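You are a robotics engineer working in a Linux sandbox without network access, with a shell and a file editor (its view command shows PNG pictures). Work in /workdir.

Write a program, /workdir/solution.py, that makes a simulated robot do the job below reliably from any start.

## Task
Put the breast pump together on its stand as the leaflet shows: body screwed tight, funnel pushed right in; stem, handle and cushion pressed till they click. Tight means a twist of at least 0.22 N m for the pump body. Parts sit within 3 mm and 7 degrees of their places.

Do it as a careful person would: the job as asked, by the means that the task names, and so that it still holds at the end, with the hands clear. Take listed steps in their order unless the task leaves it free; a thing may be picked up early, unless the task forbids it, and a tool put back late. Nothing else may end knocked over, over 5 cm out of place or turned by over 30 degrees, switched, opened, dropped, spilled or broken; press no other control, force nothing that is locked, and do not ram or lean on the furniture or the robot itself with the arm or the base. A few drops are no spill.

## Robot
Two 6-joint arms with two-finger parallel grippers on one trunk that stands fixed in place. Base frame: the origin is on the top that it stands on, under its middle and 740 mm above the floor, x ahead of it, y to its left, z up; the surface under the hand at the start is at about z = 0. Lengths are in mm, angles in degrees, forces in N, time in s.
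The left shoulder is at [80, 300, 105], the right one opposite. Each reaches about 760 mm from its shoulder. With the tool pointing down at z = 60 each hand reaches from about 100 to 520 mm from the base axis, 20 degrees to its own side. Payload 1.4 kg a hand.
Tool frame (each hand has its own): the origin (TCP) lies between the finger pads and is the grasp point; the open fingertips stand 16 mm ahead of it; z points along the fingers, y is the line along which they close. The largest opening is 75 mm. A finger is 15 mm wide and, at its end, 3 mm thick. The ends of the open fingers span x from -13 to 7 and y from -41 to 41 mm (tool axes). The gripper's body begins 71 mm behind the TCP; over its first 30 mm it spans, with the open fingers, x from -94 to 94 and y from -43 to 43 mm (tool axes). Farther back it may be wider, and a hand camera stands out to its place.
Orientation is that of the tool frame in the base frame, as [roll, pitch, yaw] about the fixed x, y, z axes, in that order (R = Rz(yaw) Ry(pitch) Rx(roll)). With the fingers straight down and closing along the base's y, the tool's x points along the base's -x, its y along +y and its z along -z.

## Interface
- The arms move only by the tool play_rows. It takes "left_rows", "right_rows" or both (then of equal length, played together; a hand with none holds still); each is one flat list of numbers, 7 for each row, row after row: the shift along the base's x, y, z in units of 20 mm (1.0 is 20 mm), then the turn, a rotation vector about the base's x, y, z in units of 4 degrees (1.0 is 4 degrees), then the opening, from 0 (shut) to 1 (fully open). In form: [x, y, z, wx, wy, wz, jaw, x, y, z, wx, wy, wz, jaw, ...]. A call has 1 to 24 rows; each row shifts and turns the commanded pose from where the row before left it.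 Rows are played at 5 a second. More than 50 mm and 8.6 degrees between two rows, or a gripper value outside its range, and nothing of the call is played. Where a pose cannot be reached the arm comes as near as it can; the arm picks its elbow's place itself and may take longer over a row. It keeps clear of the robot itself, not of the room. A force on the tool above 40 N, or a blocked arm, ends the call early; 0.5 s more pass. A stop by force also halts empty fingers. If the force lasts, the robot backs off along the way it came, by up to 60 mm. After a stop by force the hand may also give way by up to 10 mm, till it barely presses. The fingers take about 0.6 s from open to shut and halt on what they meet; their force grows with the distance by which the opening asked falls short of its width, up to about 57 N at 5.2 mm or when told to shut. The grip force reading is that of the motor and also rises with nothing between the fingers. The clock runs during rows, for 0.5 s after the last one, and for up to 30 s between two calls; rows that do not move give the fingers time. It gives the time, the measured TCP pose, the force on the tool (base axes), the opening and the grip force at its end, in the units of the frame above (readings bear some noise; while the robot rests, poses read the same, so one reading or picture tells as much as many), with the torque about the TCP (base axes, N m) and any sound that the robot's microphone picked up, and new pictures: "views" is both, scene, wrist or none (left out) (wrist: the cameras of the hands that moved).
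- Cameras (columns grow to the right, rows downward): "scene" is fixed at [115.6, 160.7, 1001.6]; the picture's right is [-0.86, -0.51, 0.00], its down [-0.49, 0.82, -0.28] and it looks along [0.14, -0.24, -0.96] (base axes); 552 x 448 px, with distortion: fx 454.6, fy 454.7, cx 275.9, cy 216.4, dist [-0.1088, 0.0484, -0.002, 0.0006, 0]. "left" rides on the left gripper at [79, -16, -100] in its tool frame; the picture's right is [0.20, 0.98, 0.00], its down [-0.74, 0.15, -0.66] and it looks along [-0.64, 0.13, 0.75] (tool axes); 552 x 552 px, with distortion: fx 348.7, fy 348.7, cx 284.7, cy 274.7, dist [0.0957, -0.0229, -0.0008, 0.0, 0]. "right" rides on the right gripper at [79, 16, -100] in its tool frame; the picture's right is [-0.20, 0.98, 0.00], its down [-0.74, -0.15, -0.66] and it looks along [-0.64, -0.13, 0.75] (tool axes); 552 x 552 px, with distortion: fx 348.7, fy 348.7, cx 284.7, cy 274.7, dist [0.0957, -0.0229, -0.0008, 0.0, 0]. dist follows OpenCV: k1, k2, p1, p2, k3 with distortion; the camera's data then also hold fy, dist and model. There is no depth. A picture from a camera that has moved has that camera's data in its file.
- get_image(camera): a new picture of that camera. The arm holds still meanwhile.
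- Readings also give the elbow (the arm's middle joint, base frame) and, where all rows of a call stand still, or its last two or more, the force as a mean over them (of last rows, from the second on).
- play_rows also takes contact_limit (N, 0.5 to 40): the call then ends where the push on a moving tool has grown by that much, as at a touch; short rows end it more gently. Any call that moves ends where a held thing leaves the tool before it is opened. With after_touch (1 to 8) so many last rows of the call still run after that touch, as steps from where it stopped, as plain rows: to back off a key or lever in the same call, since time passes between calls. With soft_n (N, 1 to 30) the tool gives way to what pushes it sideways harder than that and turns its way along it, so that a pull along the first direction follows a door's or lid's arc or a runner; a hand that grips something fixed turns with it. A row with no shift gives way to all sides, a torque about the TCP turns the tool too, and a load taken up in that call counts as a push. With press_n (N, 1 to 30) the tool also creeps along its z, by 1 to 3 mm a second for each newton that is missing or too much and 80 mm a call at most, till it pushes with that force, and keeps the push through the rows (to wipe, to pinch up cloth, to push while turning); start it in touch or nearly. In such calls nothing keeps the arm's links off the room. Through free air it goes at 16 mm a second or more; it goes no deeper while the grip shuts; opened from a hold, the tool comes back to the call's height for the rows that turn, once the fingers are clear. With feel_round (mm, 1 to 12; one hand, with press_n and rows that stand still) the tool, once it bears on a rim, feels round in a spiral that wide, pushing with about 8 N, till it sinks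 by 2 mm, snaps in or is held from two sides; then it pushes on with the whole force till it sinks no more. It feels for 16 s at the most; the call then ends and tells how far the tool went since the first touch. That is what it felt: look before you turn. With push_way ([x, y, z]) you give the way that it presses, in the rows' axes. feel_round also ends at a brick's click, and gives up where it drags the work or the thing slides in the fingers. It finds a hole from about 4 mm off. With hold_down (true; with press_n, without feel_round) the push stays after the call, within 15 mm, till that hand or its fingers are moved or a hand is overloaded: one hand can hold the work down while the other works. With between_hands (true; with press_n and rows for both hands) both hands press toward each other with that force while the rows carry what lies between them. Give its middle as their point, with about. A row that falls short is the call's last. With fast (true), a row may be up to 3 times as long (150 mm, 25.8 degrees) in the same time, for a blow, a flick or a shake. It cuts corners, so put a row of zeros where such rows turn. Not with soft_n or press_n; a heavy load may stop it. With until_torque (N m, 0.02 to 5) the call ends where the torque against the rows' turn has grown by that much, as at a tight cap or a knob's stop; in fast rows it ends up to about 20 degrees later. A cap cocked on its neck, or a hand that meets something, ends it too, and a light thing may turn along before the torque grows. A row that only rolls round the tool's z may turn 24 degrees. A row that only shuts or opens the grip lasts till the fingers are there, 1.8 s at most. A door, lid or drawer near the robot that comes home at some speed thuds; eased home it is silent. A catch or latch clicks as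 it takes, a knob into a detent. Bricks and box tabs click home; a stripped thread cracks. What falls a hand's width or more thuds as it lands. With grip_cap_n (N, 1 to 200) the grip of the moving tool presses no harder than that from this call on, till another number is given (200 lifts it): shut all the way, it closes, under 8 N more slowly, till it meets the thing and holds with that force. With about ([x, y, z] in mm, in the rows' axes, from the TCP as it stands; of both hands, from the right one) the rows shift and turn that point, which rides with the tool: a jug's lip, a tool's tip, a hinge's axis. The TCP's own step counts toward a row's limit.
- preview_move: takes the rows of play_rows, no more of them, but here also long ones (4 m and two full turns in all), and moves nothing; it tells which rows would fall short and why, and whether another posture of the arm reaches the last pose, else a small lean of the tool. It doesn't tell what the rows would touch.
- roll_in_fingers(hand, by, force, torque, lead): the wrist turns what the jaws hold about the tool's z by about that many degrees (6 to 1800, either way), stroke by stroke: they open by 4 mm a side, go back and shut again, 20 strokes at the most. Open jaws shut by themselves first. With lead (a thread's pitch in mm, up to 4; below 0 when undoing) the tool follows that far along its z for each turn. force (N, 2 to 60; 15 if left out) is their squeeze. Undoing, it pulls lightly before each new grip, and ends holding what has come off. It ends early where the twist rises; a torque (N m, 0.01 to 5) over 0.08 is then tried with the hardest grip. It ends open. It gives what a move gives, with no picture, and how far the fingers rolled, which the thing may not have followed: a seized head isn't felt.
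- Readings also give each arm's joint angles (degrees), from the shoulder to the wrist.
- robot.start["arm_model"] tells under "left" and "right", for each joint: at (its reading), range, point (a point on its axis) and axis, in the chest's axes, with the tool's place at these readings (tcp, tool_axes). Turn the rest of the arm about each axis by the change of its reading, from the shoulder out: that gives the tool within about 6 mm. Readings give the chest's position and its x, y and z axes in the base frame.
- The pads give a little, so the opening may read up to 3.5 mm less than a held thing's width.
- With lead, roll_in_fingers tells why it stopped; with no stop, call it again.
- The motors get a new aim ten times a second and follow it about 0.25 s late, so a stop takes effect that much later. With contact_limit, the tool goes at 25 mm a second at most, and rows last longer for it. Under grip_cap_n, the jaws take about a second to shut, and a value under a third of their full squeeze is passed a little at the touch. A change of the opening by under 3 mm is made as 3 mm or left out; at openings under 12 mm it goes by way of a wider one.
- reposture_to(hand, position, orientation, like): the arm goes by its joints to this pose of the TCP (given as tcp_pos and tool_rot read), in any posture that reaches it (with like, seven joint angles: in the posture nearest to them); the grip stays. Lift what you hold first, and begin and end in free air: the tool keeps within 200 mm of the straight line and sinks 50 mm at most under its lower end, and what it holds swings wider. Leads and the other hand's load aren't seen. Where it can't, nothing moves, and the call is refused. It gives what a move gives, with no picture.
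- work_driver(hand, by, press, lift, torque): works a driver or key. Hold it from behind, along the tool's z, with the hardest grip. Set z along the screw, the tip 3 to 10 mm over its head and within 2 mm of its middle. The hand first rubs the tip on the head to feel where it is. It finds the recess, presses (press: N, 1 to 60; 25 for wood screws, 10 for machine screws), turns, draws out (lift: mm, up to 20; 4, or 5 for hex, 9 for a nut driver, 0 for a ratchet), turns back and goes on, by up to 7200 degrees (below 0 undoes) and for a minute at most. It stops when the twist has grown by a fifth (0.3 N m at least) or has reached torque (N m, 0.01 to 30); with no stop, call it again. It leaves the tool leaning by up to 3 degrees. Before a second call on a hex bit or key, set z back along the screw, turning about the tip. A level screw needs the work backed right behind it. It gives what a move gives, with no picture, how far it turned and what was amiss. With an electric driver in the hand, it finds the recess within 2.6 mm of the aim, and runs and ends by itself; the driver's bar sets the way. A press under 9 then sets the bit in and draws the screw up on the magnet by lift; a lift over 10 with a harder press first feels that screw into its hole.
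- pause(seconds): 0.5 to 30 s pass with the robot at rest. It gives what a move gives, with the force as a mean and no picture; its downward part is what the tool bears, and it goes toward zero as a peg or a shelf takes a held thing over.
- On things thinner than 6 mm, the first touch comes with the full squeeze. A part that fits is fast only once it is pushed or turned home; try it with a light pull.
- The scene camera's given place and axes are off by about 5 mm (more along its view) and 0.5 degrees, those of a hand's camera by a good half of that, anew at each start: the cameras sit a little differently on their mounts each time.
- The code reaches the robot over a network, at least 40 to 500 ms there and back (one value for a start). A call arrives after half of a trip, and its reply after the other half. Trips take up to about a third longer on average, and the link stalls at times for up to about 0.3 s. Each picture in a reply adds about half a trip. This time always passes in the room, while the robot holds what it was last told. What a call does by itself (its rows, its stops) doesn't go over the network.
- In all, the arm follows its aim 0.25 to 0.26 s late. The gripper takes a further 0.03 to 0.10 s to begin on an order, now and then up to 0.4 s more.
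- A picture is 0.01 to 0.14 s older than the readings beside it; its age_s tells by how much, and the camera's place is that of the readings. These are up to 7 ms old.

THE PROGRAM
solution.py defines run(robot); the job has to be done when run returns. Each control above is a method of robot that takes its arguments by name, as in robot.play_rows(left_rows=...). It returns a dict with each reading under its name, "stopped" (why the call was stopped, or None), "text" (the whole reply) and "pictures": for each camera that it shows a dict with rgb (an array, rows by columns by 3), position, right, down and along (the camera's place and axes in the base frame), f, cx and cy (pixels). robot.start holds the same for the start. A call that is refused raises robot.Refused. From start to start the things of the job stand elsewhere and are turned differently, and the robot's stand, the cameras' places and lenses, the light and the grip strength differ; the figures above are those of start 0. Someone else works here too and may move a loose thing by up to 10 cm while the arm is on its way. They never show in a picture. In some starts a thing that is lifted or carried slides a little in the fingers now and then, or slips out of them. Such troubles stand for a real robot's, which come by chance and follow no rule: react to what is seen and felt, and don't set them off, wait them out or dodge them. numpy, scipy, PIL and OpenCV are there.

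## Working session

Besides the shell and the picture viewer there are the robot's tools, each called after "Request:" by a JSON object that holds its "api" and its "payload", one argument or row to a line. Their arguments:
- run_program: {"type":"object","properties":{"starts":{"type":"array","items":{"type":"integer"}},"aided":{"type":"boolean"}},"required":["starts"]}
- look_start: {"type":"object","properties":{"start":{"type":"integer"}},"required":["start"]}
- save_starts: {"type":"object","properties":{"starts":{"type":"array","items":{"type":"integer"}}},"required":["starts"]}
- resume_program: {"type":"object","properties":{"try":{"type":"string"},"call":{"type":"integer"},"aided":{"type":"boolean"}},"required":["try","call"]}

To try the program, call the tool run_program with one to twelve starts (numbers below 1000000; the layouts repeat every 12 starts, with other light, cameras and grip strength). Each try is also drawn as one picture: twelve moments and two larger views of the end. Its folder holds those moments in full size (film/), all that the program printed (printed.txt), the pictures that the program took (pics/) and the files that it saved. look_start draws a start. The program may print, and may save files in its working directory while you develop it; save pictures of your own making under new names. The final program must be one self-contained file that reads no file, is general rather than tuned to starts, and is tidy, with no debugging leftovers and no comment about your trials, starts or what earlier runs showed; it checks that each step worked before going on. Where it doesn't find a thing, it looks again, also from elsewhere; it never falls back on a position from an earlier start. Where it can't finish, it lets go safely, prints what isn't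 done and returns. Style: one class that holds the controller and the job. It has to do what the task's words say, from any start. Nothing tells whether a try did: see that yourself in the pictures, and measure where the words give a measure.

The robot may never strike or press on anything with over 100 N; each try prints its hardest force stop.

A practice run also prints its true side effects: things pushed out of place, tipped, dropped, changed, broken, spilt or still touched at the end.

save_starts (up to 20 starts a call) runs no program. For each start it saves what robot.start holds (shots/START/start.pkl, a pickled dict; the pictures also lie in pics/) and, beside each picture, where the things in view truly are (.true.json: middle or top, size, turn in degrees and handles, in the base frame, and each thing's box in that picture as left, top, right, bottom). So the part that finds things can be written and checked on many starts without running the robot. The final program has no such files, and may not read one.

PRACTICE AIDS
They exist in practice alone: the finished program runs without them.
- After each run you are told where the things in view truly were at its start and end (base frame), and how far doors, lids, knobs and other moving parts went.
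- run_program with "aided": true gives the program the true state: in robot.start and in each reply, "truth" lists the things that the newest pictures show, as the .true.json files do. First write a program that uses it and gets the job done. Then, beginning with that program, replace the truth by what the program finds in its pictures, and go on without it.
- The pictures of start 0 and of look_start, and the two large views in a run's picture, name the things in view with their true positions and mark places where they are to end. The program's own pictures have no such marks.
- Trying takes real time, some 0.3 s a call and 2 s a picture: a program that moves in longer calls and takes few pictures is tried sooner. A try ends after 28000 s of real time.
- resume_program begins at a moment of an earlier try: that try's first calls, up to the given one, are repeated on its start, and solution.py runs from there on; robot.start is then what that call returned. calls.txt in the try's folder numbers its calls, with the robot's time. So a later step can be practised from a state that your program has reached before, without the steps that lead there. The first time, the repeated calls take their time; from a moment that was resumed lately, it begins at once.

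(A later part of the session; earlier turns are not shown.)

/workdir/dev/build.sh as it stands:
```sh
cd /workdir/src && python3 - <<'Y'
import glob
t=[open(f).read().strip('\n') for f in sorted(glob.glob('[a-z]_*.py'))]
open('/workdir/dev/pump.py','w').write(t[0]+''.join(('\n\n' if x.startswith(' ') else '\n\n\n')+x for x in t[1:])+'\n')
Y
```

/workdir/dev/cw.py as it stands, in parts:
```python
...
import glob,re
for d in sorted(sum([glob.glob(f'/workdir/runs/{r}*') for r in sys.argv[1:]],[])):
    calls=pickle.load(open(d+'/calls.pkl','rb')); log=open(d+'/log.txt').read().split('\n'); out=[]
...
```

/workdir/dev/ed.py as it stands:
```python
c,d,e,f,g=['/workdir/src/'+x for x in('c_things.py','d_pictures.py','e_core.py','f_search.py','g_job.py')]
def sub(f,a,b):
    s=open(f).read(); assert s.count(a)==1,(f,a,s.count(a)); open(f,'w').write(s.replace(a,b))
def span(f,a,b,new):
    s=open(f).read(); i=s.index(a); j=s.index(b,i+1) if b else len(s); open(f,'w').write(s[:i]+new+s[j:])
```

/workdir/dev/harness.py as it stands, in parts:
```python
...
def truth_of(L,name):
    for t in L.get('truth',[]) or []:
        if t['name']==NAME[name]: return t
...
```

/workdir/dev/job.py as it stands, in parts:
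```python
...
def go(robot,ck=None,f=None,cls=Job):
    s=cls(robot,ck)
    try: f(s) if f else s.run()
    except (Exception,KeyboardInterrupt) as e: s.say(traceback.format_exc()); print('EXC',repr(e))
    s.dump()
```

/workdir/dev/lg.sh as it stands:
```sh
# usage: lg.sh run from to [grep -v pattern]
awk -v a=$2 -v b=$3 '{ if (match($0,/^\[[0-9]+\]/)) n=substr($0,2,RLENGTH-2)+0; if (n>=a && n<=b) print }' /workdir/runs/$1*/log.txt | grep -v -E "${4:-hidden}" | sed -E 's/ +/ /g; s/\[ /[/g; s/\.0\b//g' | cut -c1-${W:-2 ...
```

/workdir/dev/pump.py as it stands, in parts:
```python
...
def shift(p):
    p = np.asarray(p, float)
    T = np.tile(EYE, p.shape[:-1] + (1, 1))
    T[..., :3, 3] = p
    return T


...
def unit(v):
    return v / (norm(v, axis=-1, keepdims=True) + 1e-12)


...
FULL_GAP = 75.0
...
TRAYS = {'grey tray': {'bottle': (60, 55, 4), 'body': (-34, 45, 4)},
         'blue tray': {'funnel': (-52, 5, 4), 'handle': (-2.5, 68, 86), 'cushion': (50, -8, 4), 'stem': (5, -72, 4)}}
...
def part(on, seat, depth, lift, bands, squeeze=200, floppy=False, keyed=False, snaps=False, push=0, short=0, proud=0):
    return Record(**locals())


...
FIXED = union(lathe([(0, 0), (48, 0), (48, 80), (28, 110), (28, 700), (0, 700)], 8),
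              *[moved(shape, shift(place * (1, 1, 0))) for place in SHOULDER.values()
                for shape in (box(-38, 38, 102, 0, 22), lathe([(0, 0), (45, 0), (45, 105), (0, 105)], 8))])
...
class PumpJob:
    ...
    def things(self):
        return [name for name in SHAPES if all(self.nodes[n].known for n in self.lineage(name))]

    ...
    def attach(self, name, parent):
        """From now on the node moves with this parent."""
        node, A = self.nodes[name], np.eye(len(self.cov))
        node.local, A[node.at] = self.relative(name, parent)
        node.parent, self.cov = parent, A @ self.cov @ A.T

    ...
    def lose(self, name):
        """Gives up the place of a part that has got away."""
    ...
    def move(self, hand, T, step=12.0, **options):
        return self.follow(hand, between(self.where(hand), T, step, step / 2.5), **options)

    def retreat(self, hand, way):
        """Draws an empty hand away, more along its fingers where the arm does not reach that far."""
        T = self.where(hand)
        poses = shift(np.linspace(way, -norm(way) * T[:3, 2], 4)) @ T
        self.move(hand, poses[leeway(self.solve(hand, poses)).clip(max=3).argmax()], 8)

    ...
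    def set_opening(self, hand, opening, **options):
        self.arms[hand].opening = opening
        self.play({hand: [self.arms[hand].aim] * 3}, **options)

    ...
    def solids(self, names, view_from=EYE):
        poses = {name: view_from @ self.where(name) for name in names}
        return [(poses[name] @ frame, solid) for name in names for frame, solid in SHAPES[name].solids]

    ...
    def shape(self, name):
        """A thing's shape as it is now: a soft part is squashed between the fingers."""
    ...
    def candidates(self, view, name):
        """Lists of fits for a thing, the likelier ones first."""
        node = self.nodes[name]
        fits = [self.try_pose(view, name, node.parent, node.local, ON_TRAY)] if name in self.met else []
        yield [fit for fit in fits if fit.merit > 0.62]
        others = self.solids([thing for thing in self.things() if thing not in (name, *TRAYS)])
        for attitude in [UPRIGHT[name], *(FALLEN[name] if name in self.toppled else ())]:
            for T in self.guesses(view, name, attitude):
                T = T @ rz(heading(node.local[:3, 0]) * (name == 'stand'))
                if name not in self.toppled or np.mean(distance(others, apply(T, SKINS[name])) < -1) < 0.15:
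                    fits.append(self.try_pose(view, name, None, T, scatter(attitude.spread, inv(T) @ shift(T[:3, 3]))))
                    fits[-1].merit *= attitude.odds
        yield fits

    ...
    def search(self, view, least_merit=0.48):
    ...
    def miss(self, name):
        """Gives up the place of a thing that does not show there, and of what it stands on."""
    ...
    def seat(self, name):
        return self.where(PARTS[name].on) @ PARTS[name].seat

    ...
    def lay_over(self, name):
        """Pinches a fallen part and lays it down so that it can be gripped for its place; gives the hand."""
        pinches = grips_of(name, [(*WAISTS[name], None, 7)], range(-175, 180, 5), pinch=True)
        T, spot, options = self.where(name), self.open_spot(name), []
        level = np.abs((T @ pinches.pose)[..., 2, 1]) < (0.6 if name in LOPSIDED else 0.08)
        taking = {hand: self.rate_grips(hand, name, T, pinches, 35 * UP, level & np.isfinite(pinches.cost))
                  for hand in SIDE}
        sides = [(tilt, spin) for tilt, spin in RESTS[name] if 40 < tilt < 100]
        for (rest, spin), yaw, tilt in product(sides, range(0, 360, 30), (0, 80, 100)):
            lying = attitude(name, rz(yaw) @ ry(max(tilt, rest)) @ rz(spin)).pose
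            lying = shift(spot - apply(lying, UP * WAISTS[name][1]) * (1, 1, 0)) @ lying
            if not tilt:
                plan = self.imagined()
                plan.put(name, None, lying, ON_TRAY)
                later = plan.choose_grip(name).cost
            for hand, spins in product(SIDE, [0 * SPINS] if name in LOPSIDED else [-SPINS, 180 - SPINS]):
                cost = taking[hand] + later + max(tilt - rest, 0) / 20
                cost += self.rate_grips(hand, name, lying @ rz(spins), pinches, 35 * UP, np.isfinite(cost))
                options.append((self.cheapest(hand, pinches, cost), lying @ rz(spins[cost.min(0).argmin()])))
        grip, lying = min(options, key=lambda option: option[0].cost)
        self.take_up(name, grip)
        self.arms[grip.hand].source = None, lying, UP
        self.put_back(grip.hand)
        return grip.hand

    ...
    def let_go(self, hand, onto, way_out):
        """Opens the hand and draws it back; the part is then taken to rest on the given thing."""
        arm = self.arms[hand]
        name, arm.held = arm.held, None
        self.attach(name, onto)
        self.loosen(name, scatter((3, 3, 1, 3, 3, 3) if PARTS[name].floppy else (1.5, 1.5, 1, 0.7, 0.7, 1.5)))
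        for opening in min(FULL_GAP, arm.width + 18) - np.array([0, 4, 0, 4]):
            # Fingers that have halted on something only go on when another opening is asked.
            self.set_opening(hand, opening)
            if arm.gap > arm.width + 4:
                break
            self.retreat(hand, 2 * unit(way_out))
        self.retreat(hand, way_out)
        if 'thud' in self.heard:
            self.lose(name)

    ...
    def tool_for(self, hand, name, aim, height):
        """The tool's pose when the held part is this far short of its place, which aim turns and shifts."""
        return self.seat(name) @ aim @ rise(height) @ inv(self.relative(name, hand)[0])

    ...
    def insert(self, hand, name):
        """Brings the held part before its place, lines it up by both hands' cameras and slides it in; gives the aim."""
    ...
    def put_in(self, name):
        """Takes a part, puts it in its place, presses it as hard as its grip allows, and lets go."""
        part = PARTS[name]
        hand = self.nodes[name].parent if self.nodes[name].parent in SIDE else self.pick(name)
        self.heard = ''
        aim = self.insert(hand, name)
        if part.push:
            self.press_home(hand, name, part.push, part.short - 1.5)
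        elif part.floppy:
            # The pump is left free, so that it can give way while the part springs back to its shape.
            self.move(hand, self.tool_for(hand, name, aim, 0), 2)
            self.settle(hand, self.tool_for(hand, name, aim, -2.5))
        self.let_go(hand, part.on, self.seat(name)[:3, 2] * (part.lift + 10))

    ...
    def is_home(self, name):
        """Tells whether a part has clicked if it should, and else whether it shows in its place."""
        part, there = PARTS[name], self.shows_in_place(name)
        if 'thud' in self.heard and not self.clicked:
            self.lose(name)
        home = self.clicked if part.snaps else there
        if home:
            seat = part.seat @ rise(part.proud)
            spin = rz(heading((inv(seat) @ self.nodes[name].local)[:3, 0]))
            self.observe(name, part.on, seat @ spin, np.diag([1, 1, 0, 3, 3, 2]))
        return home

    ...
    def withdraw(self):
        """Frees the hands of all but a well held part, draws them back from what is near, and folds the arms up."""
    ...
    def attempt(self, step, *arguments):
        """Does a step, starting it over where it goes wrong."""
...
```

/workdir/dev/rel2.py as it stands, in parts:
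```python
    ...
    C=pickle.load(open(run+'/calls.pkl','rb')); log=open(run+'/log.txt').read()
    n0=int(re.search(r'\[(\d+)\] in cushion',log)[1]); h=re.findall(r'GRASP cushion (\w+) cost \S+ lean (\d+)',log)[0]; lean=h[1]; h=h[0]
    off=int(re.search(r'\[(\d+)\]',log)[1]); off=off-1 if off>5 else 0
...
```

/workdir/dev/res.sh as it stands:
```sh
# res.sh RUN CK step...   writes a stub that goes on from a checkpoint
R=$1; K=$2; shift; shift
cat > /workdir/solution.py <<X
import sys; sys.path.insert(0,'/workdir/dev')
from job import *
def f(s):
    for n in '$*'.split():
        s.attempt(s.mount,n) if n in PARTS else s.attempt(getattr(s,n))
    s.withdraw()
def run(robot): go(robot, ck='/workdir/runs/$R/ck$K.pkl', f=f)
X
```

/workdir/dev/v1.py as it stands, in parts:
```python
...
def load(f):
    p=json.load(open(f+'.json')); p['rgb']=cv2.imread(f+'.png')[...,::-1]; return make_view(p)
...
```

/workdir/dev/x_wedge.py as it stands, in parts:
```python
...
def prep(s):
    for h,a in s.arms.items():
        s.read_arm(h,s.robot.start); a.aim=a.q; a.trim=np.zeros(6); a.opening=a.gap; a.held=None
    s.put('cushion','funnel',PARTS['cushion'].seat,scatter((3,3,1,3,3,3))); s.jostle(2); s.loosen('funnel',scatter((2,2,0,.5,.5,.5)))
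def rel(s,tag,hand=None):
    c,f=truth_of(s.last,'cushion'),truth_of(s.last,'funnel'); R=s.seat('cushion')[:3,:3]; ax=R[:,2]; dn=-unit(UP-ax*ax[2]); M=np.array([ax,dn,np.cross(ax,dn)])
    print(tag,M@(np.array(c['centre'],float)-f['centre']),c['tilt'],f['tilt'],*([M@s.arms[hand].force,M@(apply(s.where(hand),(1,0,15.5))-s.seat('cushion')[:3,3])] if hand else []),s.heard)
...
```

```bash
cd /workdir && python3 - <<'E'
import sys; sys.path.insert(0,'dev')
from ed import *
sub(f,"        others = self.solids([thing for thing in self.things() if thing not in (name, *TRAYS)])\n",
      "        others = self.solids([thing for thing in self.things() if thing not in (name, *TRAYS)]) + FIXED.solids\n")
sub(g,"""        grip, lying = min(options, key=lambda option: option[0].cost)
""","""        grip, lying = min(options, key=lambda option: option[0].cost)
        if not np.isfinite(grip.cost):
            self.miss(name)
""")
E
sh dev/build.sh; awk 'length>120' dev/pump.py; grep CHECKPOINT runs/066_start13/log.txt | tail -3; time python3 dev/fake.py 0 1 2 3 4 5 6 7 8 9 10 11 2>&1 | cut -c1-160 | tail -14; sh dev/res.sh 066_start13 461 cushion straighten
```

```text
[388] CHECKPOINT mount handle cpu 52
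[444] CHECKPOINT mount funnel cpu 57
[461] CHECKPOINT dropped cushion cpu 58
0 calls 424 pics 101 rows 1911 cpu 14 ['straighten']
1 calls 425 pics 101 rows 1960 cpu 14 ['straighten']
2 calls 439 pics 103 rows 1971 cpu 14 ['straighten']
3 calls 426 pics 101 rows 1978 cpu 13 ['straighten']
4 calls 440 pics 103 rows 2005 cpu 12 ['straighten']
5 calls 427 pics 101 rows 1985 cpu 13 ['straighten']
6 calls 451 pics 104 rows 2160 cpu 12 ['straighten']
7 calls 442 pics 103 rows 2027 cpu 11 ['straighten']
8 calls 426 pics 101 rows 1989 cpu 14 ['straighten']
9 calls 427 pics 101 rows 1961 cpu 14 ['straighten']
10 calls 426 pics 101 rows 1944 cpu 10 ['straighten']
11 calls 418 pics 98 rows 1955 cpu 11 ['straighten']
real	1m38.384s
user	2m31.493s
sys	0m2.082s
```

Request:
{"api": "resume_program", "payload": {
  "try": "066_start13",
  "call": 461,
  "aided": true
}}

```text
start 13: the program ran to its end; ended at 932 s after 105 calls; force stops 0; side effects: none; picture: runs/070_start13/film.png
truly, at the start (base frame, mm): pump stand middle [341.0, -38.0, 12.0], turned 69.0 degrees; milk collecting bottle middle [404.0, 177.0, 52.0], turned -92.0 degrees; duckbill valve middle [335.0, 228.0, 23.0], turned 166.0 degrees; pump diaphragm middle [244.0, -186.0, 15.0], turned 170.0 degrees; pump funnel middle [356.0, -290.0, 39.0], turned -91.0 degrees; pump body middle [397.0, 283.0, 51.0], turned -92.0 degrees; pull stem middle [278.0, -345.0, 21.0], turned -91.0 degrees; pump handle middle [417.0, -363.0, 56.0], turned -91.0 degrees; funnel cushion middle [341.0, -391.0, 19.0], turned -91.0 degrees; blue drying tray middle [350.0, -341.0, 53.0], turned -91.0 degrees; grey drying tray middle [351.0, 238.0, 16.0], turned -92.0 degrees; folded blue t-shirt middle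 [594.0, 344.0, 30.0], turned 91.0 degrees; folded grey t-shirt middle [598.0, 351.0, 10.0], turned 89.0 degrees; yellow whale t-shirt middle [604.0, -447.0, 33.0], its own corners (two of the hem, then the upper outer ends) [[692.0, -412.0, 13.0], [610.0, -407.0, 2.0], [527.0, -379.0, 4.0], [639.0, -539.0, 1.0]], the middle of its top edge [523.0, -485.0, 6.0], 21% lying open; breast pump leaflet middle [616.0, -56.0, 133.0], turned -93.0 degrees
truly, at the end (base frame, mm): pump stand middle [331.0, -48.0, 12.0], turned 62.0 degrees; milk collecting bottle middle [331.0, -48.0, 53.0], turned 105.0 degrees; pump funnel middle [228.0, 103.0, 20.0], turned 24.0 degrees; pump body middle [325.0, -56.0, 136.0], turned 52.0 degrees; pull stem middle [332.0, -48.0, 201.0], turned -33.0 degrees; pump handle middle [345.0, -31.0, 145.0], turned 51.0 degrees; funnel cushion middle [140.0, -81.0, 15.0], turned 180.0 degrees; blue drying tray middle [352.0, -343.0, 53.0], turned -91.0 degrees; grey drying tray middle [351.0, 238.0, 16.0], turned -92.0 degrees; folded blue t-shirt middle [594.0, 344.0, 30.0], turned 91.0 degrees; folded grey t-shirt middle [598.0, 351.0, 10.0], turned 89.0 degrees; yellow whale t-shirt middle [604.0, -447.0, 33.0], its own corners (two of the hem, then the upper outer ends) [[692.0, -412.0, 13.0], [610.0, -407.0, 2.0], [527.0, -379.0, 4.0], [639.0, -539.0, 1.0]], the middle of its top edge [523.0, -485.0, 6.0], 21% lying open
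trouble: the cushion has got away
```

```bash
cd /workdir && W=150 sh dev/lg.sh 070_start13 462 600 "hidden|tray|scene stand| find " | cut -c1-150 | awk '/in cushion/{f=1} f||/GRASP|gap|FOUND|TROUBLE/' | head -64; python3 - <<'E'
import sys,pickle; sys.path.insert(0,'/workdir/dev')
from harness import *
C=pickle.load(open('/workdir/runs/070_start13/calls.pkl','rb'))
for n in range(33,48):
    c,a,L=C[n]
    if c=='play_rows': print(n+461,[k[0] for k in a if 'rows' in k],round(a.get('right_rows',[0])[-1]*75),L['time'],L['right_tcp_pos'],L['right_finger_gap'],L['right_finger_force'],L['right_ft_force'],*[(t['centre'],t['tilt']) for k in('cushion','funnel') for t in [truth_of(L,k)] if t],L.get('heard',''))
E
```

```text
[463] TROUBLE the cushion has got away [('put_in', 1959), ('insert', 1664), ('check_held', 946), ('lose', 957)]
[465] FOUND cushion scene 0.80 [345.2 -218.2 -0. ] true [343, -219, 15] z[0, 29] t0 y-92 err [2.2 0.8 -0.5] t0 y-0
[467] FOUND cushion right 0.73 [344.5 -218.6 0.2] true [343, -219, 15] z[0, 29] t0 y-92 err [1.6 0.4 -0.3] t0.2 y-0
[467] GRASP cushion right cost 0.9 lean 0 
[474] gap 45.9
[489] in cushion 6 [1.4 5.9 2.4] F [1. -1.8 1.8] gap 41
[510] right funnel q0.25 s0.22 sur6 [-0.9 -0.1 0.1 -1. 0.9 0.6] d175 r0.4 e[16.6 14.8 -1.9] t52
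[510] right funnel q0.35 s0.31 sur5 [-4.7 -3.1 -0.1 -0.9 0.2 0.5] d175 r1.9 e[16.6 14.8 -1.9] t52
[510] right funnel q0.39 s0.42 sur3 [-4.3 -1.4 0.9 -2.6 -2.5 6.8] d175 r-5.1 e[16.6 14.8 -1.9] t52
[510] right cushion q0.29 s0.90 sur5 [0.9 0.3 0.3 -5.1 4.7 2.4] d158 r0.8 e[13.9 18. -10.7] t72
[510] right cushion q0.29 s0.82 sur5 [-2.4 1.4 -0.1 -3. 8.8 -2.8] d158 r8.2 e[13.9 18. -10.7] t72
[510] right cushion q0.30 s0.81 sur1 [-2.4 1.5 0.6 -2.9 9.4 -3.6] d158 r9.2 e[13.9 18. -10.7] t72
[515] GRASP handle left cost 1.4 lean 56 
[517] left handle q0.38 s0.55 sur11 [0.2 0.8 -1.4 0.2 2.1 0.3] d135 r-1 e[7.5 13. -0.8] t3
[517] left handle q0.46 s0.49 sur28 [2.4 2.3 -3.6 -4.8 1.1 1.3] d135 r3.8 e[7.5 13. -0.8] t3
[517] left handle q0.67 s0.48 sur3 [0.4 3. -4.5 -8.9 -0.5 1.4] d135 r8.2 e[7.5 13. -0.8] t3
[520] left handle q0.64 s0.68 sur4 [-0.5 1.3 -0.1 -0.4 1. 0.9] d128 r-0.2 e[3.3 3.2 -0.7] t3
[524] gap 48.9
[526] F4 [-3.3 -6.2 6.2] off [-0.1 0.7 0.7] gap 35.1 | H [6.2 2.1 4.6] [0.2 0.6 -0.1]
[527] F4 [-2.9 -4.9 5.5] off [-0.3 0.9 0.7] gap 35.1 | H [5.3 2.9 3.2] [0.2 0.6 -0.2]
[528] F4 [-3.6 -4.8 4.7] off [-0.4 1. 0.7] gap 35.1 | H [5.1 2.6 2.6] [0.1 0.5 -0.2]
[529] F8 [-6.5 -4.9 4.5] off [-0.2 0.6 0.2] gap 35.1 | H [5.5 2.8 5.4] [-0.3 -0.2 -0.5]
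[530] F12 [-6.1 -8.7 5.7] off [-0.9 0.9 -0.3] gap 35.1 | H [2.3 5.1 5.6] [-1.4 -0.4 -1. ]
[531] F16 [-7.1 -7.9 9.3] off [-1.1 1. -1. ] gap 35.1 | H [5.9 6.1 8.2] [-1.9 -1.1 -1.1]
[532] F19 [-6.7 -8.8 7.8] off [-0.9 1.7 -2.8] gap 35.1 | H [2.1 7.4 6.3] [-2.2 -2.1 -1.2]
[533] F22 [-5.3 -7.4 7. ] off [-1.6 1.7 -7.4] gap 35.1 | H [3.9 5.4 7.2] [-4.1 -5.2 -1.7]
[534] ! play_rows None ['heard: snap']
[534] F24 [-9.2 -9.4 8.6] off [-0.6 2.8 -10. ] gap 34.9 | H [1.6 6.7 3.5] [-3.5 -5.4 -2.3]
[540] right funnel q0.22 s0.58 sur10 [3.7 2.2 0.5 -0.4 -3.6 -0.2] d175 r-3.4 e[22.4 21.5 -17.8] t51
[540] right funnel q0.21 s0.58 sur4 [4.8 2.8 0.5 -0.8 -1.9 -0.9] d175 r-2.3 e[22.4 21.5 -17.8] t51
[540] right funnel q0.17 s0.40 sur1 [-0.8 -1.1 -1.3 1.8 -1.4 0.5] d175 r-0.8 e[22.4 21.5 -17.8] t51
[540] right cushion q0.32 s0.82 sur42 [-1.8 -0.2 0.6 1.7 9.7 22.7] d158 r-8.2 e[21.4 21.9 -19.6] t51
[540] right cushion q0.31 s0.77 sur25 [-0.1 -0.6 0.6 0.8 17.7 16.3] d158 r1.5 e[21.4 21.9 -19.6] t51
[540] right cushion q0.32 s0.83 sur15 [-1.7 -0.3 0.5 1.8 9.3 23.2] d158 r-8.9 e[21.4 21.9 -19.6] t51
[541] ! play_rows None ['heard: pop, thud, thud']
[542] right funnel q0.21 s0.34 sur0 [-0. -0.2 -0.3 0.7 -0. 0.2] d221 r-0 e[81.4 -182.5 147.2] t73
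[542] right funnel q0.22 s0.34 sur0 [-0.1 -0.4 -0.2 0.8 -0.1 0.2] d221 r-0.1 e[81.4 -182.5 147.2] t73
[542] right funnel q0.22 s0.34 sur0 [0.4 -1.4 -1.1 2.1 0.4 0.2] d221 r0 e[81.4 -182.5 147.2] t73
[542] right cushion q0.18 s0.99 sur27 [-6.2 -1.5 0.2 -5.2 16.1 18.1] d200 r-18.1 e[154.4 -17.1 169.4] t180
[542] right cushion q0.25 s0.94 sur61 [4. -3.4 2.3 27. 30. 26.6] d200 r-13.6 e[154.4 -17.1 169.4] t180
[542] right cushion q0.12 s1.00 sur0 [-1.6 -1.5 -1.3 0.5 -0. 0.6] d200 r-0.5 e[154.4 -17.1 169.4] t180
[544] left funnel q0.28 s0.60 sur1 [-0.2 0.6 0.3 -0.3 0.4 -1.9] d245 r0 e[80.4 -182.5 147.2] t73
[544] left funnel q0.31 s0.49 sur0 [0.6 1.6 0.3 0.7 0.4 -0.6] d245 r1.9 e[80.4 -182.5 147.2] t73
[544] left funnel q0.33 s0.46 sur0 [0.6 2.7 1.1 1.7 0.3 -0.6] d245 r3.8 e[80.4 -182.5 147.2] t73
[544] left cushion q0.28 s0.60 sur2 [10.9 5.7 -0.3 -1.6 -0.1 -1.4] d248 r0.1 e[154.4 -17.1 169.4] t180
[544] left cushion q0.26 s0.60 sur1 [11.7 5.2 0.3 -0.7 0.1 -1.3] d248 r0.8 e[154.4 -17.1 169.4] t180
[544] left cushion q0.25 s0.87 sur12 [-1. -6.5 -1.6 -4.9 -14.1 -21.5] d248 r-8 e[154.4 -17.1 169.4] t180
[545] TRUE stand [332, -48, 12] t0 y62 | bottle [335, -44, 56] t9 y105 | body [338, -43, 139] t9 y52 | stem [352, -28, 203] t9 y-34 | handle [359, -17
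[545] CHECKPOINT mount cushion cpu 12
[549] right stand q0.77 s0.70 sur1 [0.2 -0.1 -0.4 -1.4 -3.3 0.6] d350 r-2.2 e[2.3 3.9 0.3] t0
[549] PLACE bottle [3.1 0.6 3.1] true [335, -44, 56] z[3, 108] t9 y105 err [0.2 -0.4 -2.1] t3.5 y-121
[549] GRASP handle right cost 0.5 lean 35 
[551] right handle q0.58 s0.44 sur15 [1. 4.5 0.2 15.4 -3.7 1.8] d172 r13.6 e[-6.6 -6.1 0.4] t9
[555] right handle q0.63 s0.66 sur4 [-0.2 -0.1 0. -0.2 -0.5 1.5] d157 r-0.6 e[3.5 1.1 -1.8] t9
[557] gap 49.1
[559] F6 [-0.6 -1.7 0.1] off [-0.4 0.8 -2.5] gap 49.1
[564] right stand q0.74 s0.76 sur0 [0.1 -0. -0.2 -1. -0.1 0. ] d344 r-0.6 e[2.6 1.1 0.3] t0
[564] right bottle q0.49 s0.37 sur0 [0.1 0.4 0.5 -0.5 0.4 -0.3] d311 r0.4 e[2.4 1.2 0.3] t0
[564] PLACE bottle [0.3 0. 0.1] true [331, -48, 53] z[5, 101] t0 y105 err [2.6 1. 0.3] t0.5 y-123
[565] TRUE stand [331, -48, 12] t0 y62 | bottle [331, -48, 53] t0 y105 | body [325, -56, 136] t0 y52 | stem [332, -48, 201] t0 y-33 | handle [345, -31
[565] CHECKPOINT straighten cpu 14
494 ['r'] 0 803.6 [292.3, -108.0, 185.1] 41.2 6.9 [-1.7, -1.2, 5.4] ([299.0, -92.0, 183.0], 55) ([314.0, -71.0, 166.0], 55) 
495 ['r'] 0 804.7 [291.0, -107.6, 184.6] 41.2 7.1 [0.0, -2.7, 7.1] ([298.0, -92.0, 183.0], 55) ([313.0, -71.0, 166.0], 55) 
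496 ['r'] 0 805.8 [291.1, -108.5, 183.9] 41.2 6.9 [-3.3, -3.2, 3.7] ([298.0, -93.0, 183.0], 56) ([313.0, -72.0, 166.0], 56) 
497 ['r'] 0 806.9 [290.6, -109.0, 182.4] 41.0 7.4 [-1.6, -1.5, 5.6] ([297.0, -94.0, 182.0], 56) ([312.0, -73.0, 165.0], 56) 
498 ['r'] 75 813.1 [291.1, -108.6, 182.8] 48.6 0.3 [-2.7, -1.5, 5.7] ([296.0, -96.0, 179.0], 58) ([311.0, -74.0, 163.0], 58) 
499 ['r'] 75 814.2 [291.5, -110.0, 183.4] 48.6 0.1 [-0.9, -0.4, 2.2] ([295.0, -96.0, 180.0], 58) ([311.0, -75.0, 164.0], 58) 
500 ['r'] 71 820.5 [292.0, -110.4, 183.1] 48.6 0.1 [-0.6, 0.0, 2.7] ([296.0, -96.0, 180.0], 58) ([311.0, -75.0, 164.0], 58) 
501 ['r'] 71 821.5 [292.4, -111.4, 183.4] 48.6 0.1 [-1.9, 0.1, 1.8] ([296.0, -97.0, 180.0], 58) ([311.0, -76.0, 164.0], 58) 
502 ['r'] 75 827.8 [291.4, -110.8, 183.4] 48.7 0.0 [-0.6, 0.2, 1.2] ([296.0, -97.0, 180.0], 58) ([311.0, -76.0, 164.0], 58) 
503 ['r'] 75 828.9 [291.2, -111.5, 183.4] 48.7 0.1 [0.7, -0.2, 3.0] ([295.0, -98.0, 179.0], 58) ([311.0, -76.0, 163.0], 58) 
504 ['r'] 71 835.2 [290.7, -111.6, 183.1] 48.7 0.1 [-1.1, -1.2, 2.6] ([295.0, -98.0, 179.0], 58) ([311.0, -77.0, 163.0], 58) 
505 ['r'] 71 836.3 [291.1, -112.4, 182.9] 48.7 0.2 [-0.5, -0.5, 3.0] ([295.0, -99.0, 179.0], 58) ([310.0, -77.0, 163.0], 58) 
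506 ['r'] 71 837.9 [274.2, -136.3, 191.4] 48.7 0.1 [0.1, 1.5, -2.6] ([278.0, -123.0, 186.0], 57) ([294.0, -102.0, 170.0], 57) 
507 ['l'] 0 842.7 [274.1, -136.4, 191.5] 48.7 0.0 [0.3, 1.3, -2.2] ([278.0, -123.0, 186.0], 57) ([294.0, -102.0, 170.0], 57) 
508 ['r'] 33 844.6 [272.4, -137.5, 191.7] 35.0 13.4 [1.1, 0.7, 0.3] ([277.0, -123.0, 186.0], 56) ([298.0, -89.0, 164.0], 57) 
```

```bash
cd /workdir && python3 - <<'E'
import sys; sys.path.insert(0,'dev')
from ed import *
span(g,"        for opening in min(FULL_GAP, arm.width + 18) - np.array([0, 4, 0, 4]):","        self.retreat(hand, way_out)\n","""        for caught in range(5):
            if caught:
                # The tips are inside the rim of the part's place, which they would drag along.
                self.set_opening(hand, 0)
                self.retreat(hand, 3 * unit(way_out))
            self.set_opening(hand, min(FULL_GAP, arm.width + 18))
            if arm.gap > arm.width + 4:
                break
""")
sub(g,"""        if 'thud' in self.heard and not self.clicked:
            self.lose(name)
        home = self.clicked if part.snaps else there
""","""        home = self.clicked if part.snaps else there
        if 'thud' in self.heard and not (there and home):
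            self.lose(name)
""")
E
sh dev/build.sh; awk 'length>120' dev/pump.py; grep -n -A18 "def let_go" src/g_job.py
```

```text
201:    def let_go(self, hand, onto, way_out):
202-        """Opens the hand and draws it back; the part is then taken to rest on the given thing."""
203-        arm = self.arms[hand]
204-        name, arm.held = arm.held, None
205-        self.attach(name, onto)
206-        self.loosen(name, scatter((3, 3, 1, 3, 3, 3) if PARTS[name].floppy else (1.5, 1.5, 1, 0.7, 0.7, 1.5)))
207-        for caught in range(5):
208-            if caught:
209-                # The tips are inside the rim of the part's place, which they would drag along.
210-                self.set_opening(hand, 0)
211-                self.retreat(hand, 3 * unit(way_out))
212-            self.set_opening(hand, min(FULL_GAP, arm.width + 18))
213-            if arm.gap > arm.width + 4:
214-                break
215-        self.retreat(hand, way_out)
216-        if 'thud' in self.heard:
217-            self.lose(name)
218-
219-    def put_back(self, hand):
```

Request:
{"api": "resume_program", "payload": {
  "try": "066_start13",
  "call": 461,
  "aided": true
}}

```text
start 13: the program ran to its end; ended at 864 s after 71 calls; force stops 0; side effects: none; picture: runs/071_start13/film.png
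truly, at the start (base frame, mm): pump stand middle [341.0, -38.0, 12.0], turned 69.0 degrees; milk collecting bottle middle [404.0, 177.0, 52.0], turned -92.0 degrees; duckbill valve middle [335.0, 228.0, 23.0], turned 166.0 degrees; pump diaphragm middle [244.0, -186.0, 15.0], turned 170.0 degrees; pump funnel middle [356.0, -290.0, 39.0], turned -91.0 degrees; pump body middle [397.0, 283.0, 51.0], turned -92.0 degrees; pull stem middle [278.0, -345.0, 21.0], turned -91.0 degrees; pump handle middle [417.0, -363.0, 56.0], turned -91.0 degrees; funnel cushion middle [341.0, -391.0, 19.0], turned -91.0 degrees; blue drying tray middle [350.0, -341.0, 53.0], turned -91.0 degrees; grey drying tray middle [351.0, 238.0, 16.0], turned -92.0 degrees; folded blue t-shirt middle [594.0, 344.0, 30.0], turned 91.0 degrees; folded grey t-shirt middle [598.0, 351.0, 10.0], turned 89.0 degrees; yellow whale t-shirt middle [604.0, -447.0, 33.0], its own corners (two of the hem, then the upper outer ends) [[692.0, -412.0, 13.0], [610.0, -407.0, 2.0], [527.0, -379.0, 4.0], [639.0, -539.0, 1.0]], the middle of its top edge [523.0, -485.0, 6.0], 21% lying open; breast pump leaflet middle [616.0, -56.0, 133.0], turned -93.0 degrees
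truly, at the end (base frame, mm): pump stand middle [342.0, -33.0, 12.0], turned 67.0 degrees; milk collecting bottle middle [342.0, -32.0, 53.0], turned 109.0 degrees; pump funnel middle [312.0, -76.0, 164.0], turned -36.0 degrees; pump body middle [336.0, -41.0, 136.0], turned 56.0 degrees; pull stem middle [342.0, -32.0, 202.0], turned -33.0 degrees; pump handle middle [355.0, -14.0, 145.0], turned 55.0 degrees; funnel cushion middle [298.0, -96.0, 180.0], turned -153.0 degrees; blue drying tray middle [352.0, -343.0, 53.0], turned -91.0 degrees; grey drying tray middle [351.0, 238.0, 16.0], turned -92.0 degrees; folded blue t-shirt middle [594.0, 344.0, 30.0], turned 91.0 degrees; folded grey t-shirt middle [598.0, 351.0, 10.0], turned 89.0 degrees; yellow whale t-shirt middle [604.0, -447.0, 33.0], its own corners (two of the hem, then the upper outer ends) [[692.0, -412.0, 13.0], [610.0, -407.0, 2.0], [527.0, -379.0, 4.0], [639.0, -539.0, 1.0]], the middle of its top edge [523.0, -485.0, 6.0], 21% lying open
trouble: the cushion has got away
```

```bash
cd /workdir && cat > dev/cu.py <<'E'
import sys,pickle,glob; sys.path.insert(0,'/workdir/dev')
from harness import *
run,off,a0,a1=sys.argv[1],*map(int,sys.argv[2:5]); h=sys.argv[5] if len(sys.argv)>5 else 'right'
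C=pickle.load(open(glob.glob(f'/workdir/runs/{run}*')[0]+'/calls.pkl','rb'))
for n in range(a0,a1):
    c,a,L=C[n-off]
    if c=='play_rows' and h+'_rows' in a: print(n,round(a[h+'_rows'][-1]*75),L['time'],L[h+'_tcp_pos'],L[h+'_finger_gap'],L[h+'_ft_force'],*[(np.array(t['centre'],int).tolist(),t['tilt']) for k in('cushion','funnel') for t in [truth_of(L,k)] if t],L.get('heard',''))
E
python3 dev/cu.py 071 461 490 516; W=150 sh dev/lg.sh 071_start13 500 600 "hidden|tray|scene stand| find |\] F[0-9]" | cut -c1-130 | head
```

```text
491 0 799.6 [290.3, -110.8, 187.1] 42.0 [-1.6, -2.3, -0.4] ([298, -95, 182], 53) ([313, -74, 165], 55) 
492 0 800.7 [291.5, -108.1, 187.3] 42.0 [-0.5, -1.5, 3.2] ([299, -93, 183], 55) ([314, -72, 166], 55) 
493 0 801.8 [291.6, -107.7, 187.2] 42.1 [0.5, -2.3, 6.1] ([299, -92, 183], 55) ([314, -71, 166], 55) 
494 0 802.9 [291.1, -108.2, 186.8] 42.1 [-1.4, -3.0, 3.4] ([298, -92, 183], 55) ([314, -72, 166], 55) 
495 0 803.9 [291.1, -110.3, 186.1] 42.1 [-3.2, -1.2, 3.2] ([298, -93, 182], 56) ([313, -73, 166], 56) 
496 0 805.0 [290.2, -109.4, 185.3] 42.0 [-0.5, -2.9, 5.9] ([298, -94, 182], 56) ([313, -73, 165], 56) 
497 75 806.7 [288.2, -112.1, 180.3] 75.0 [1.0, -0.9, 0.2] ([295, -96, 181], 57) ([311, -75, 164], 57) 
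498 75 808.3 [271.9, -135.4, 190.0] 75.0 [-0.5, 0.9, -0.9] ([295, -96, 181], 57) ([311, -75, 164], 57) 
500 33 814.7 [271.7, -135.5, 190.6] 33.5 [0.2, 0.2, -1.3] ([296, -96, 181], 57) ([311, -75, 164], 57) 
501 33 816.4 [283.7, -124.0, 193.5] 33.5 [0.7, 1.7, 1.7] ([296, -97, 180], 58) ([311, -75, 164], 58) 
503 33 818.4 [285.6, -120.3, 189.9] 33.5 [0.1, -1.4, 1.8] ([296, -97, 181], 57) ([311, -75, 164], 57) 
512 33 833.0 [291.9, -111.4, 182.0] 33.5 [-0.5, -0.8, 1.9] ([298, -97, 181], 58) ([313, -76, 164], 58) 
513 33 834.3 [293.0, -111.3, 181.0] 33.5 [-2.0, -1.3, -0.5] ([298, -97, 181], 57) ([312, -76, 164], 57) 
514 33 835.6 [292.9, -110.1, 181.3] 33.3 [-0.5, -3.3, 3.3] ([298, -97, 181], 56) ([313, -76, 164], 56) 
515 33 836.8 [293.6, -109.3, 181.6] 33.2 [-1.6, -5.1, 4.1] ([299, -96, 182], 55) ([313, -75, 164], 55) 
[502] right funnel q0.48 s0.26 sur4 [0.1 1.1 -0.1 0.7 0.1 0. ] d173 r0.2 e[4.6 1.5 0.1] t57
[502] right funnel q0.49 s0.25 sur0 [-0.1 1.8 0. -0.3 0.1 -0.2] d173 r0.4 e[4.6 1.5 0.1] t57
[502] right funnel q0.50 s0.24 sur0 [-0. 2.2 1.7 -0.5 0.8 -1.4] d173 r1.8 e[4.6 1.5 0.1] t57
[502] right cushion q0.61 s0.93 sur3 [0.8 -0.1 -0.1 -0.4 -3.6 4. ] d157 r-5.6 e[6.5 3.5 -0.4] t57
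[503] GRASP handle left cost 1.4 lean 56 
[505] left handle q0.64 s0.56 sur3 [-0.4 0.1 0.2 1.1 1. 0.5] d135 r-1.6 e[3.8 1.5 -0.7] t0
[508] left handle q0.63 s0.71 sur5 [-0.1 0.5 0.1 1.3 1.2 0.8] d128 r-1.8 e[3.6 1.6 -0.7] t0
[511] gap 48.9
[519] ! play_rows None ['heard: snap']
[525] right funnel q0.58 s0.40 sur1 [0.3 0.7 0.1 -0.4 -1.1 1.1] d185 r-1.6 e[3.7 2.3 0.1] t58
```

```bash
cd /workdir && cat >> dev/x_wedge.py <<'E'
def jam(s):
    prep(s); a=s.arms['right']; a.held='cushion'; a.width=59; a.opening=0; s.attach('cushion','right'); s.heard=''
    s.nodes['cushion'].known=True
    s.let_go('right','funnel',s.seat('cushion')[:3,2]*30); rel(s,'let go')
    s.attempt(s.mount,'cushion'); rel(s,'end'); s.attempt(s.straighten); s.withdraw()
E
cat > solution.py <<'E'
import sys; sys.path.insert(0,'/workdir/dev')
from x_wedge import *
def run(robot): go(robot, ck='/workdir/runs/066_start13/ck461.pkl', f=jam)
E
```

```text
(no output)
```

Request:
{"api": "resume_program", "payload": {
  "try": "070_start13",
  "call": 497,
  "aided": true
}}

```text
start 13: the program ran to its end; ended at 997 s after 66 calls; force stops 0; side effects: none; picture: runs/072_start13/film.png
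truly, at the start (base frame, mm): pump stand middle [341.0, -38.0, 12.0], turned 69.0 degrees; milk collecting bottle middle [404.0, 177.0, 52.0], turned -92.0 degrees; duckbill valve middle [335.0, 228.0, 23.0], turned 166.0 degrees; pump diaphragm middle [244.0, -186.0, 15.0], turned 170.0 degrees; pump funnel middle [356.0, -290.0, 39.0], turned -91.0 degrees; pump body middle [397.0, 283.0, 51.0], turned -92.0 degrees; pull stem middle [278.0, -345.0, 21.0], turned -91.0 degrees; pump handle middle [417.0, -363.0, 56.0], turned -91.0 degrees; funnel cushion middle [341.0, -391.0, 19.0], turned -91.0 degrees; blue drying tray middle [350.0, -341.0, 53.0], turned -91.0 degrees; grey drying tray middle [351.0, 238.0, 16.0], turned -92.0 degrees; folded blue t-shirt middle [594.0, 344.0, 30.0], turned 91.0 degrees; folded grey t-shirt middle [598.0, 351.0, 10.0], turned 89.0 degrees; yellow whale t-shirt middle [604.0, -447.0, 33.0], its own corners (two of the hem, then the upper outer ends) [[692.0, -412.0, 13.0], [610.0, -407.0, 2.0], [527.0, -379.0, 4.0], [639.0, -539.0, 1.0]], the middle of its top edge [523.0, -485.0, 6.0], 21% lying open; breast pump leaflet middle [616.0, -56.0, 133.0], turned -93.0 degrees
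truly, at the end (base frame, mm): pump stand middle [331.0, -49.0, 12.0], turned 66.0 degrees; milk collecting bottle middle [331.0, -49.0, 53.0], turned 105.0 degrees; pump funnel middle [411.0, -296.0, 24.0], turned 72.0 degrees; pump body middle [325.0, -57.0, 136.0], turned 52.0 degrees; pull stem middle [331.0, -49.0, 201.0], turned -33.0 degrees; pump handle middle [345.0, -32.0, 145.0], turned 51.0 degrees; funnel cushion middle [256.0, -406.0, 24.0], turned -70.0 degrees; blue drying tray middle [352.0, -343.0, 53.0], turned -91.0 degrees; grey drying tray middle [351.0, 238.0, 16.0], turned -92.0 degrees; yellow whale t-shirt middle [604.0, -447.0, 33.0], its own corners (two of the hem, then the upper outer ends) [[692.0, -412.0, 13.0], [610.0, -407.0, 2.0], [527.0, -379.0, 4.0], [639.0, -539.0, 1.0]], the middle of its top edge [523.0, -485.0, 6.0], 21% lying open; folded blue t-shirt middle [594.0, 344.0, 30.0], turned 91.0 degrees; folded grey t-shirt middle [598.0, 351.0, 10.0], turned 89.0 degrees
let go [35.6 11.  -5.9] 54 62 
trouble: the cushion has got away
trouble: the cushion is not where it was
trouble: the right arm was stopped on its way
trouble: the right arm was stopped on its way
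trouble: the right arm was stopped on its way
trouble: the right arm was stopped on its way
EXC Trouble('the right arm was stopped on its way')
```

```bash
cd /workdir && python3 dev/cu.py 072 0 1 16
```

```text
1 75 813.1 [291.1, -108.7, 183.0] 48.6 [-1.4, -1.2, 6.9] ([296, -96, 179], 58) ([311, -74, 163], 58) 
2 0 815.0 [289.6, -111.2, 179.1] 43.3 [-2.2, -2.7, 0.3] ([295, -99, 179], 59) ([310, -78, 163], 59) 
3 0 816.1 [288.2, -114.0, 177.7] 42.1 [0.8, 0.8, 3.9] ([293, -101, 178], 59) ([308, -79, 163], 60) 
4 75 822.4 [290.2, -112.4, 181.3] 48.4 [-2.2, -1.5, 3.6] ([295, -99, 178], 59) ([311, -78, 163], 59) 
5 0 824.2 [285.7, -116.1, 174.8] 39.2 [0.1, 0.2, 1.1] ([291, -104, 177], 61) ([307, -82, 162], 61) 
6 0 825.3 [284.6, -119.9, 173.3] 39.3 [-2.8, 0.2, 1.2] ([290, -107, 175], 61) ([306, -85, 161], 62) 
7 75 831.6 [285.3, -115.6, 179.1] 49.0 [-1.3, -1.6, 6.7] ([290, -101, 176], 61) ([307, -80, 161], 61) 
8 0 833.9 [282.4, -119.7, 171.5] 39.8 [-0.2, -0.5, 2.4] ([289, -107, 174], 63) ([306, -85, 161], 63) 
9 0 835.0 [281.1, -122.3, 170.2] 39.8 [-2.7, -1.7, 1.3] ([287, -109, 173], 63) ([305, -87, 160], 64) 
10 75 841.3 [281.2, -117.3, 176.1] 48.2 [-2.1, -2.9, 7.0] ([280, -107, 171], 56) ([303, -82, 160], 63) 
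11 0 843.3 [279.7, -122.4, 170.1] 41.6 [-2.1, -1.3, 5.1] ([278, -114, 168], 56) ([300, -87, 159], 65) 
12 0 844.9 [277.1, -124.3, 168.2] 38.8 [1.4, -0.9, 2.3] ([276, -117, 166], 56) ([298, -89, 158], 67) 
13 75 851.2 [276.1, -122.6, 170.2] 46.2 [-1.4, -1.8, 4.8] ([274, -115, 167], 57) ([299, -88, 158], 65) 
14 75 852.9 [259.8, -144.7, 179.3] 45.6 [0.5, 1.6, -1.2] ([258, -137, 174], 54) ([283, -111, 163], 62) 
```

```bash
cd /workdir && cat > dev/rel3.py <<'E'
# rel3.py: load on the hand before the cushion's release
import pickle,numpy as np,sys,glob,re
sys.path.insert(0,'/workdir/dev')
from harness import *
for run in sorted(sum([glob.glob(f'/workdir/runs/{r}*') for r in sys.argv[1:]],[])):
  try:
    C=pickle.load(open(run+'/calls.pkl','rb')); log=open(run+'/log.txt').read()
    n0=int(re.search(r'\[(\d+)\] in cushion',log)[1]); h=re.findall(r'GRASP cushion (\w+) cost \S+ lean (\d+)',log)[0]; lean=h[1]; h=h[0]
    off=int(re.search(r'\[(\d+)\]',log)[1]); off=int(open(run+'/calls.txt').read().split('\n')[-2].split()[0])-len(C)+1
  except Exception as e: continue
  k=next((n for n in range(n0-off,len(C)) if C[n][0]=='play_rows' and h+'_rows' in C[n][1] and C[n][1][h+'_rows'][-1]>0.5),None)
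  if k is None or C[k-1][0]!='play_rows': continue
  L,M=C[k-1][2],C[k][2]; F=np.mean([C[j][2][h+'_ft_force'] for j in (k-1,k-2) if C[j][0]=='play_rows'],0); f0,f1,f2=[truth_of(x,'funnel') for x in (C[n0-off][2],L,M)]; c2=truth_of(M,'cushion')
  t=(f"pump moved {norm(np.subtract(f1['centre'],f0['centre'])):.0f} tilt {f0['tilt']}>{f1['tilt']}>{f2['tilt']} c{c2['tilt']}" if f0 and f1 and f2 and c2 else '')
  print(run[-12:],h[0],'n',k-n0+off,'Fz %.1f'%F[2],'drop %.1f'%(L[h+'_tcp_pos'][2]-M[h+'_tcp_pos'][2]),'dt %.1f'%(M['time']-L['time']),t)
E
python3 dev/rel3.py 058 061 066 071 | cut -c2-
```

```text
058_start80 r n 9 Fz 3.6 drop 6.0 dt 1.8 pump moved 4 tilt 57>57>58 c58
058_start81 r n 9 Fz 5.4 drop 4.6 dt 1.8 pump moved 3 tilt 56>56>55 c55
058_start82 r n 9 Fz 3.3 drop -0.6 dt 2.4 pump moved 3 tilt 56>56>57 c57
058_start83 r n 8 Fz 2.1 drop -0.6 dt 2.0 pump moved 3 tilt 55>56>58 c58
058_start84 r n 7 Fz 3.2 drop -1.0 dt 2.1 pump moved 4 tilt 57>57>57 c57
058_start85 r n 9 Fz 6.7 drop 7.3 dt 1.6 pump moved 3 tilt 57>57>58 c58
058_start86 r n 9 Fz 6.5 drop 8.3 dt 1.7 pump moved 2 tilt 57>57>57 c57
058_start87 r n 6 Fz 2.6 drop 2.8 dt 1.8 pump moved 3 tilt 57>57>57 c57
058_start88 r n 9 Fz 4.7 drop -2.4 dt 2.1 pump moved 3 tilt 56>57>57 c57
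058_start89 r n 9 Fz 6.9 drop 9.1 dt 1.7 pump moved 4 tilt 57>57>57 c57
058_start90 l n 6 Fz 3.5 drop -3.2 dt 2.0 pump moved 3 tilt 55>57>58 c57
058_start91 r n 9 Fz 5.3 drop 7.5 dt 1.6 pump moved 4 tilt 56>56>58 c58
61_start100 r n 9 Fz 5.2 drop 5.7 dt 1.9 pump moved 4 tilt 56>56>58 c57
61_start101 r n 9 Fz 7.2 drop 6.3 dt 1.6 pump moved 4 tilt 57>57>58 c58
61_start102 l n 9 Fz 6.2 drop 5.4 dt 1.6 pump moved 5 tilt 55>56>58 c51
61_start103 r n 9 Fz 5.2 drop 7.9 dt 1.6 pump moved 5 tilt 57>56>57 c57
61_start105 r n 8 Fz 5.0 drop 5.1 dt 1.7 pump moved 4 tilt 56>56>57 c57
061_start92 r n 8 Fz 1.2 drop 4.8 dt 1.6 pump moved 3 tilt 56>57>58 c57
061_start94 r n 9 Fz 2.8 drop -1.1 dt 2.0 pump moved 5 tilt 56>56>58 c58
061_start95 r n 9 Fz 6.2 drop -0.9 dt 2.4 pump moved 4 tilt 56>56>58 c58
061_start96 r n 9 Fz 3.3 drop -0.6 dt 2.2 pump moved 4 tilt 57>56>58 c58
061_start97 r n 8 Fz 4.6 drop 6.4 dt 1.9 pump moved 4 tilt 57>57>58 c58
061_start98 r n 9 Fz 4.2 drop 6.1 dt 1.7 pump moved 4 tilt 57>56>58 c58
061_start99 r n 7 Fz 5.3 drop 2.4 dt 1.8 pump moved 2 tilt 58>57>58 c58
066_start13 r n 8 Fz 5.3 drop 0.5 dt 6.3 pump moved 3 tilt 57>56>58 c58
066_start16 r n 9 Fz 3.2 drop 1.1 dt 1.8 pump moved 3 tilt 56>57>57 c56
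066_start22 r n 9 Fz 2.7 drop -1.1 dt 2.3 pump moved 5 tilt 56>56>58 c51
071_start13 r n 7 Fz 4.6 drop 5.0 dt 1.7 pump moved 2 tilt 57>56>57 c57
```

```bash
cd /workdir && python3 - <<'E'
import sys; sys.path.insert(0,'dev')
from ed import *
span(g,"            # The pump is left free, so that","        self.let_go(hand, part.on, self.seat","""            # The pump is left free and pushed level, so that it gives way while the part springs back to its shape.
            home, level = self.tool_for(hand, name, aim, 0), unit(self.seat(name)[:3, 2] * (-1, -1, 0))
            for ahead in (0, 3.5):
                self.move(hand, shift(ahead * level) @ home, 2)
""")
E
sh dev/build.sh; awk 'length>120' dev/pump.py; sh dev/res.sh 066_start13 461 cushion straighten
```

```text
(no output)
```

Request:
{"api": "resume_program", "payload": {
  "try": "066_start13",
  "call": 461,
  "aided": true
}}

```text
start 13: the program ran to its end; ended at 980 s after 138 calls; force stops 0; side effects: none; picture: runs/073_start13/film.png
truly, at the start (base frame, mm): pump stand middle [341.0, -38.0, 12.0], turned 69.0 degrees; milk collecting bottle middle [404.0, 177.0, 52.0], turned -92.0 degrees; duckbill valve middle [335.0, 228.0, 23.0], turned 166.0 degrees; pump diaphragm middle [244.0, -186.0, 15.0], turned 170.0 degrees; pump funnel middle [356.0, -290.0, 39.0], turned -91.0 degrees; pump body middle [397.0, 283.0, 51.0], turned -92.0 degrees; pull stem middle [278.0, -345.0, 21.0], turned -91.0 degrees; pump handle middle [417.0, -363.0, 56.0], turned -91.0 degrees; funnel cushion middle [341.0, -391.0, 19.0], turned -91.0 degrees; blue drying tray middle [350.0, -341.0, 53.0], turned -91.0 degrees; grey drying tray middle [351.0, 238.0, 16.0], turned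 -92.0 degrees; folded blue t-shirt middle [594.0, 344.0, 30.0], turned 91.0 degrees; folded grey t-shirt middle [598.0, 351.0, 10.0], turned 89.0 degrees; yellow whale t-shirt middle [604.0, -447.0, 33.0], its own corners (two of the hem, then the upper outer ends) [[692.0, -412.0, 13.0], [610.0, -407.0, 2.0], [527.0, -379.0, 4.0], [639.0, -539.0, 1.0]], the middle of its top edge [523.0, -485.0, 6.0], 21% lying open; breast pump leaflet middle [616.0, -56.0, 133.0], turned -93.0 degrees
truly, at the end (base frame, mm): pump stand middle [343.0, -31.0, 12.0], turned 66.0 degrees; milk collecting bottle middle [343.0, -30.0, 53.0], turned 105.0 degrees; pump funnel middle [310.0, -72.0, 164.0], turned -40.0 degrees; pump body middle [336.0, -39.0, 136.0], turned 52.0 degrees; pull stem middle [343.0, -30.0, 202.0], turned -36.0 degrees; pump handle middle [357.0, -14.0, 145.0], turned 51.0 degrees; funnel cushion middle [295.0, -91.0, 180.0], turned -47.0 degrees; blue drying tray middle [352.0, -343.0, 53.0], turned -91.0 degrees; grey drying tray middle [351.0, 238.0, 16.0], turned -92.0 degrees; folded blue t-shirt middle [594.0, 344.0, 30.0], turned 91.0 degrees; folded grey t-shirt middle [598.0, 351.0, 10.0], turned 89.0 degrees; yellow whale t-shirt middle [604.0, -447.0, 33.0], its own corners (two of the hem, then the upper outer ends) [[692.0, -412.0, 13.0], [610.0, -407.0, 2.0], [527.0, -379.0, 4.0], [639.0, -539.0, 1.0]], the middle of its top edge [523.0, -485.0, 6.0], 21% lying open
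trouble: the cushion has got away
trouble: the cushion is not home
trouble: the handle is not where it was
```

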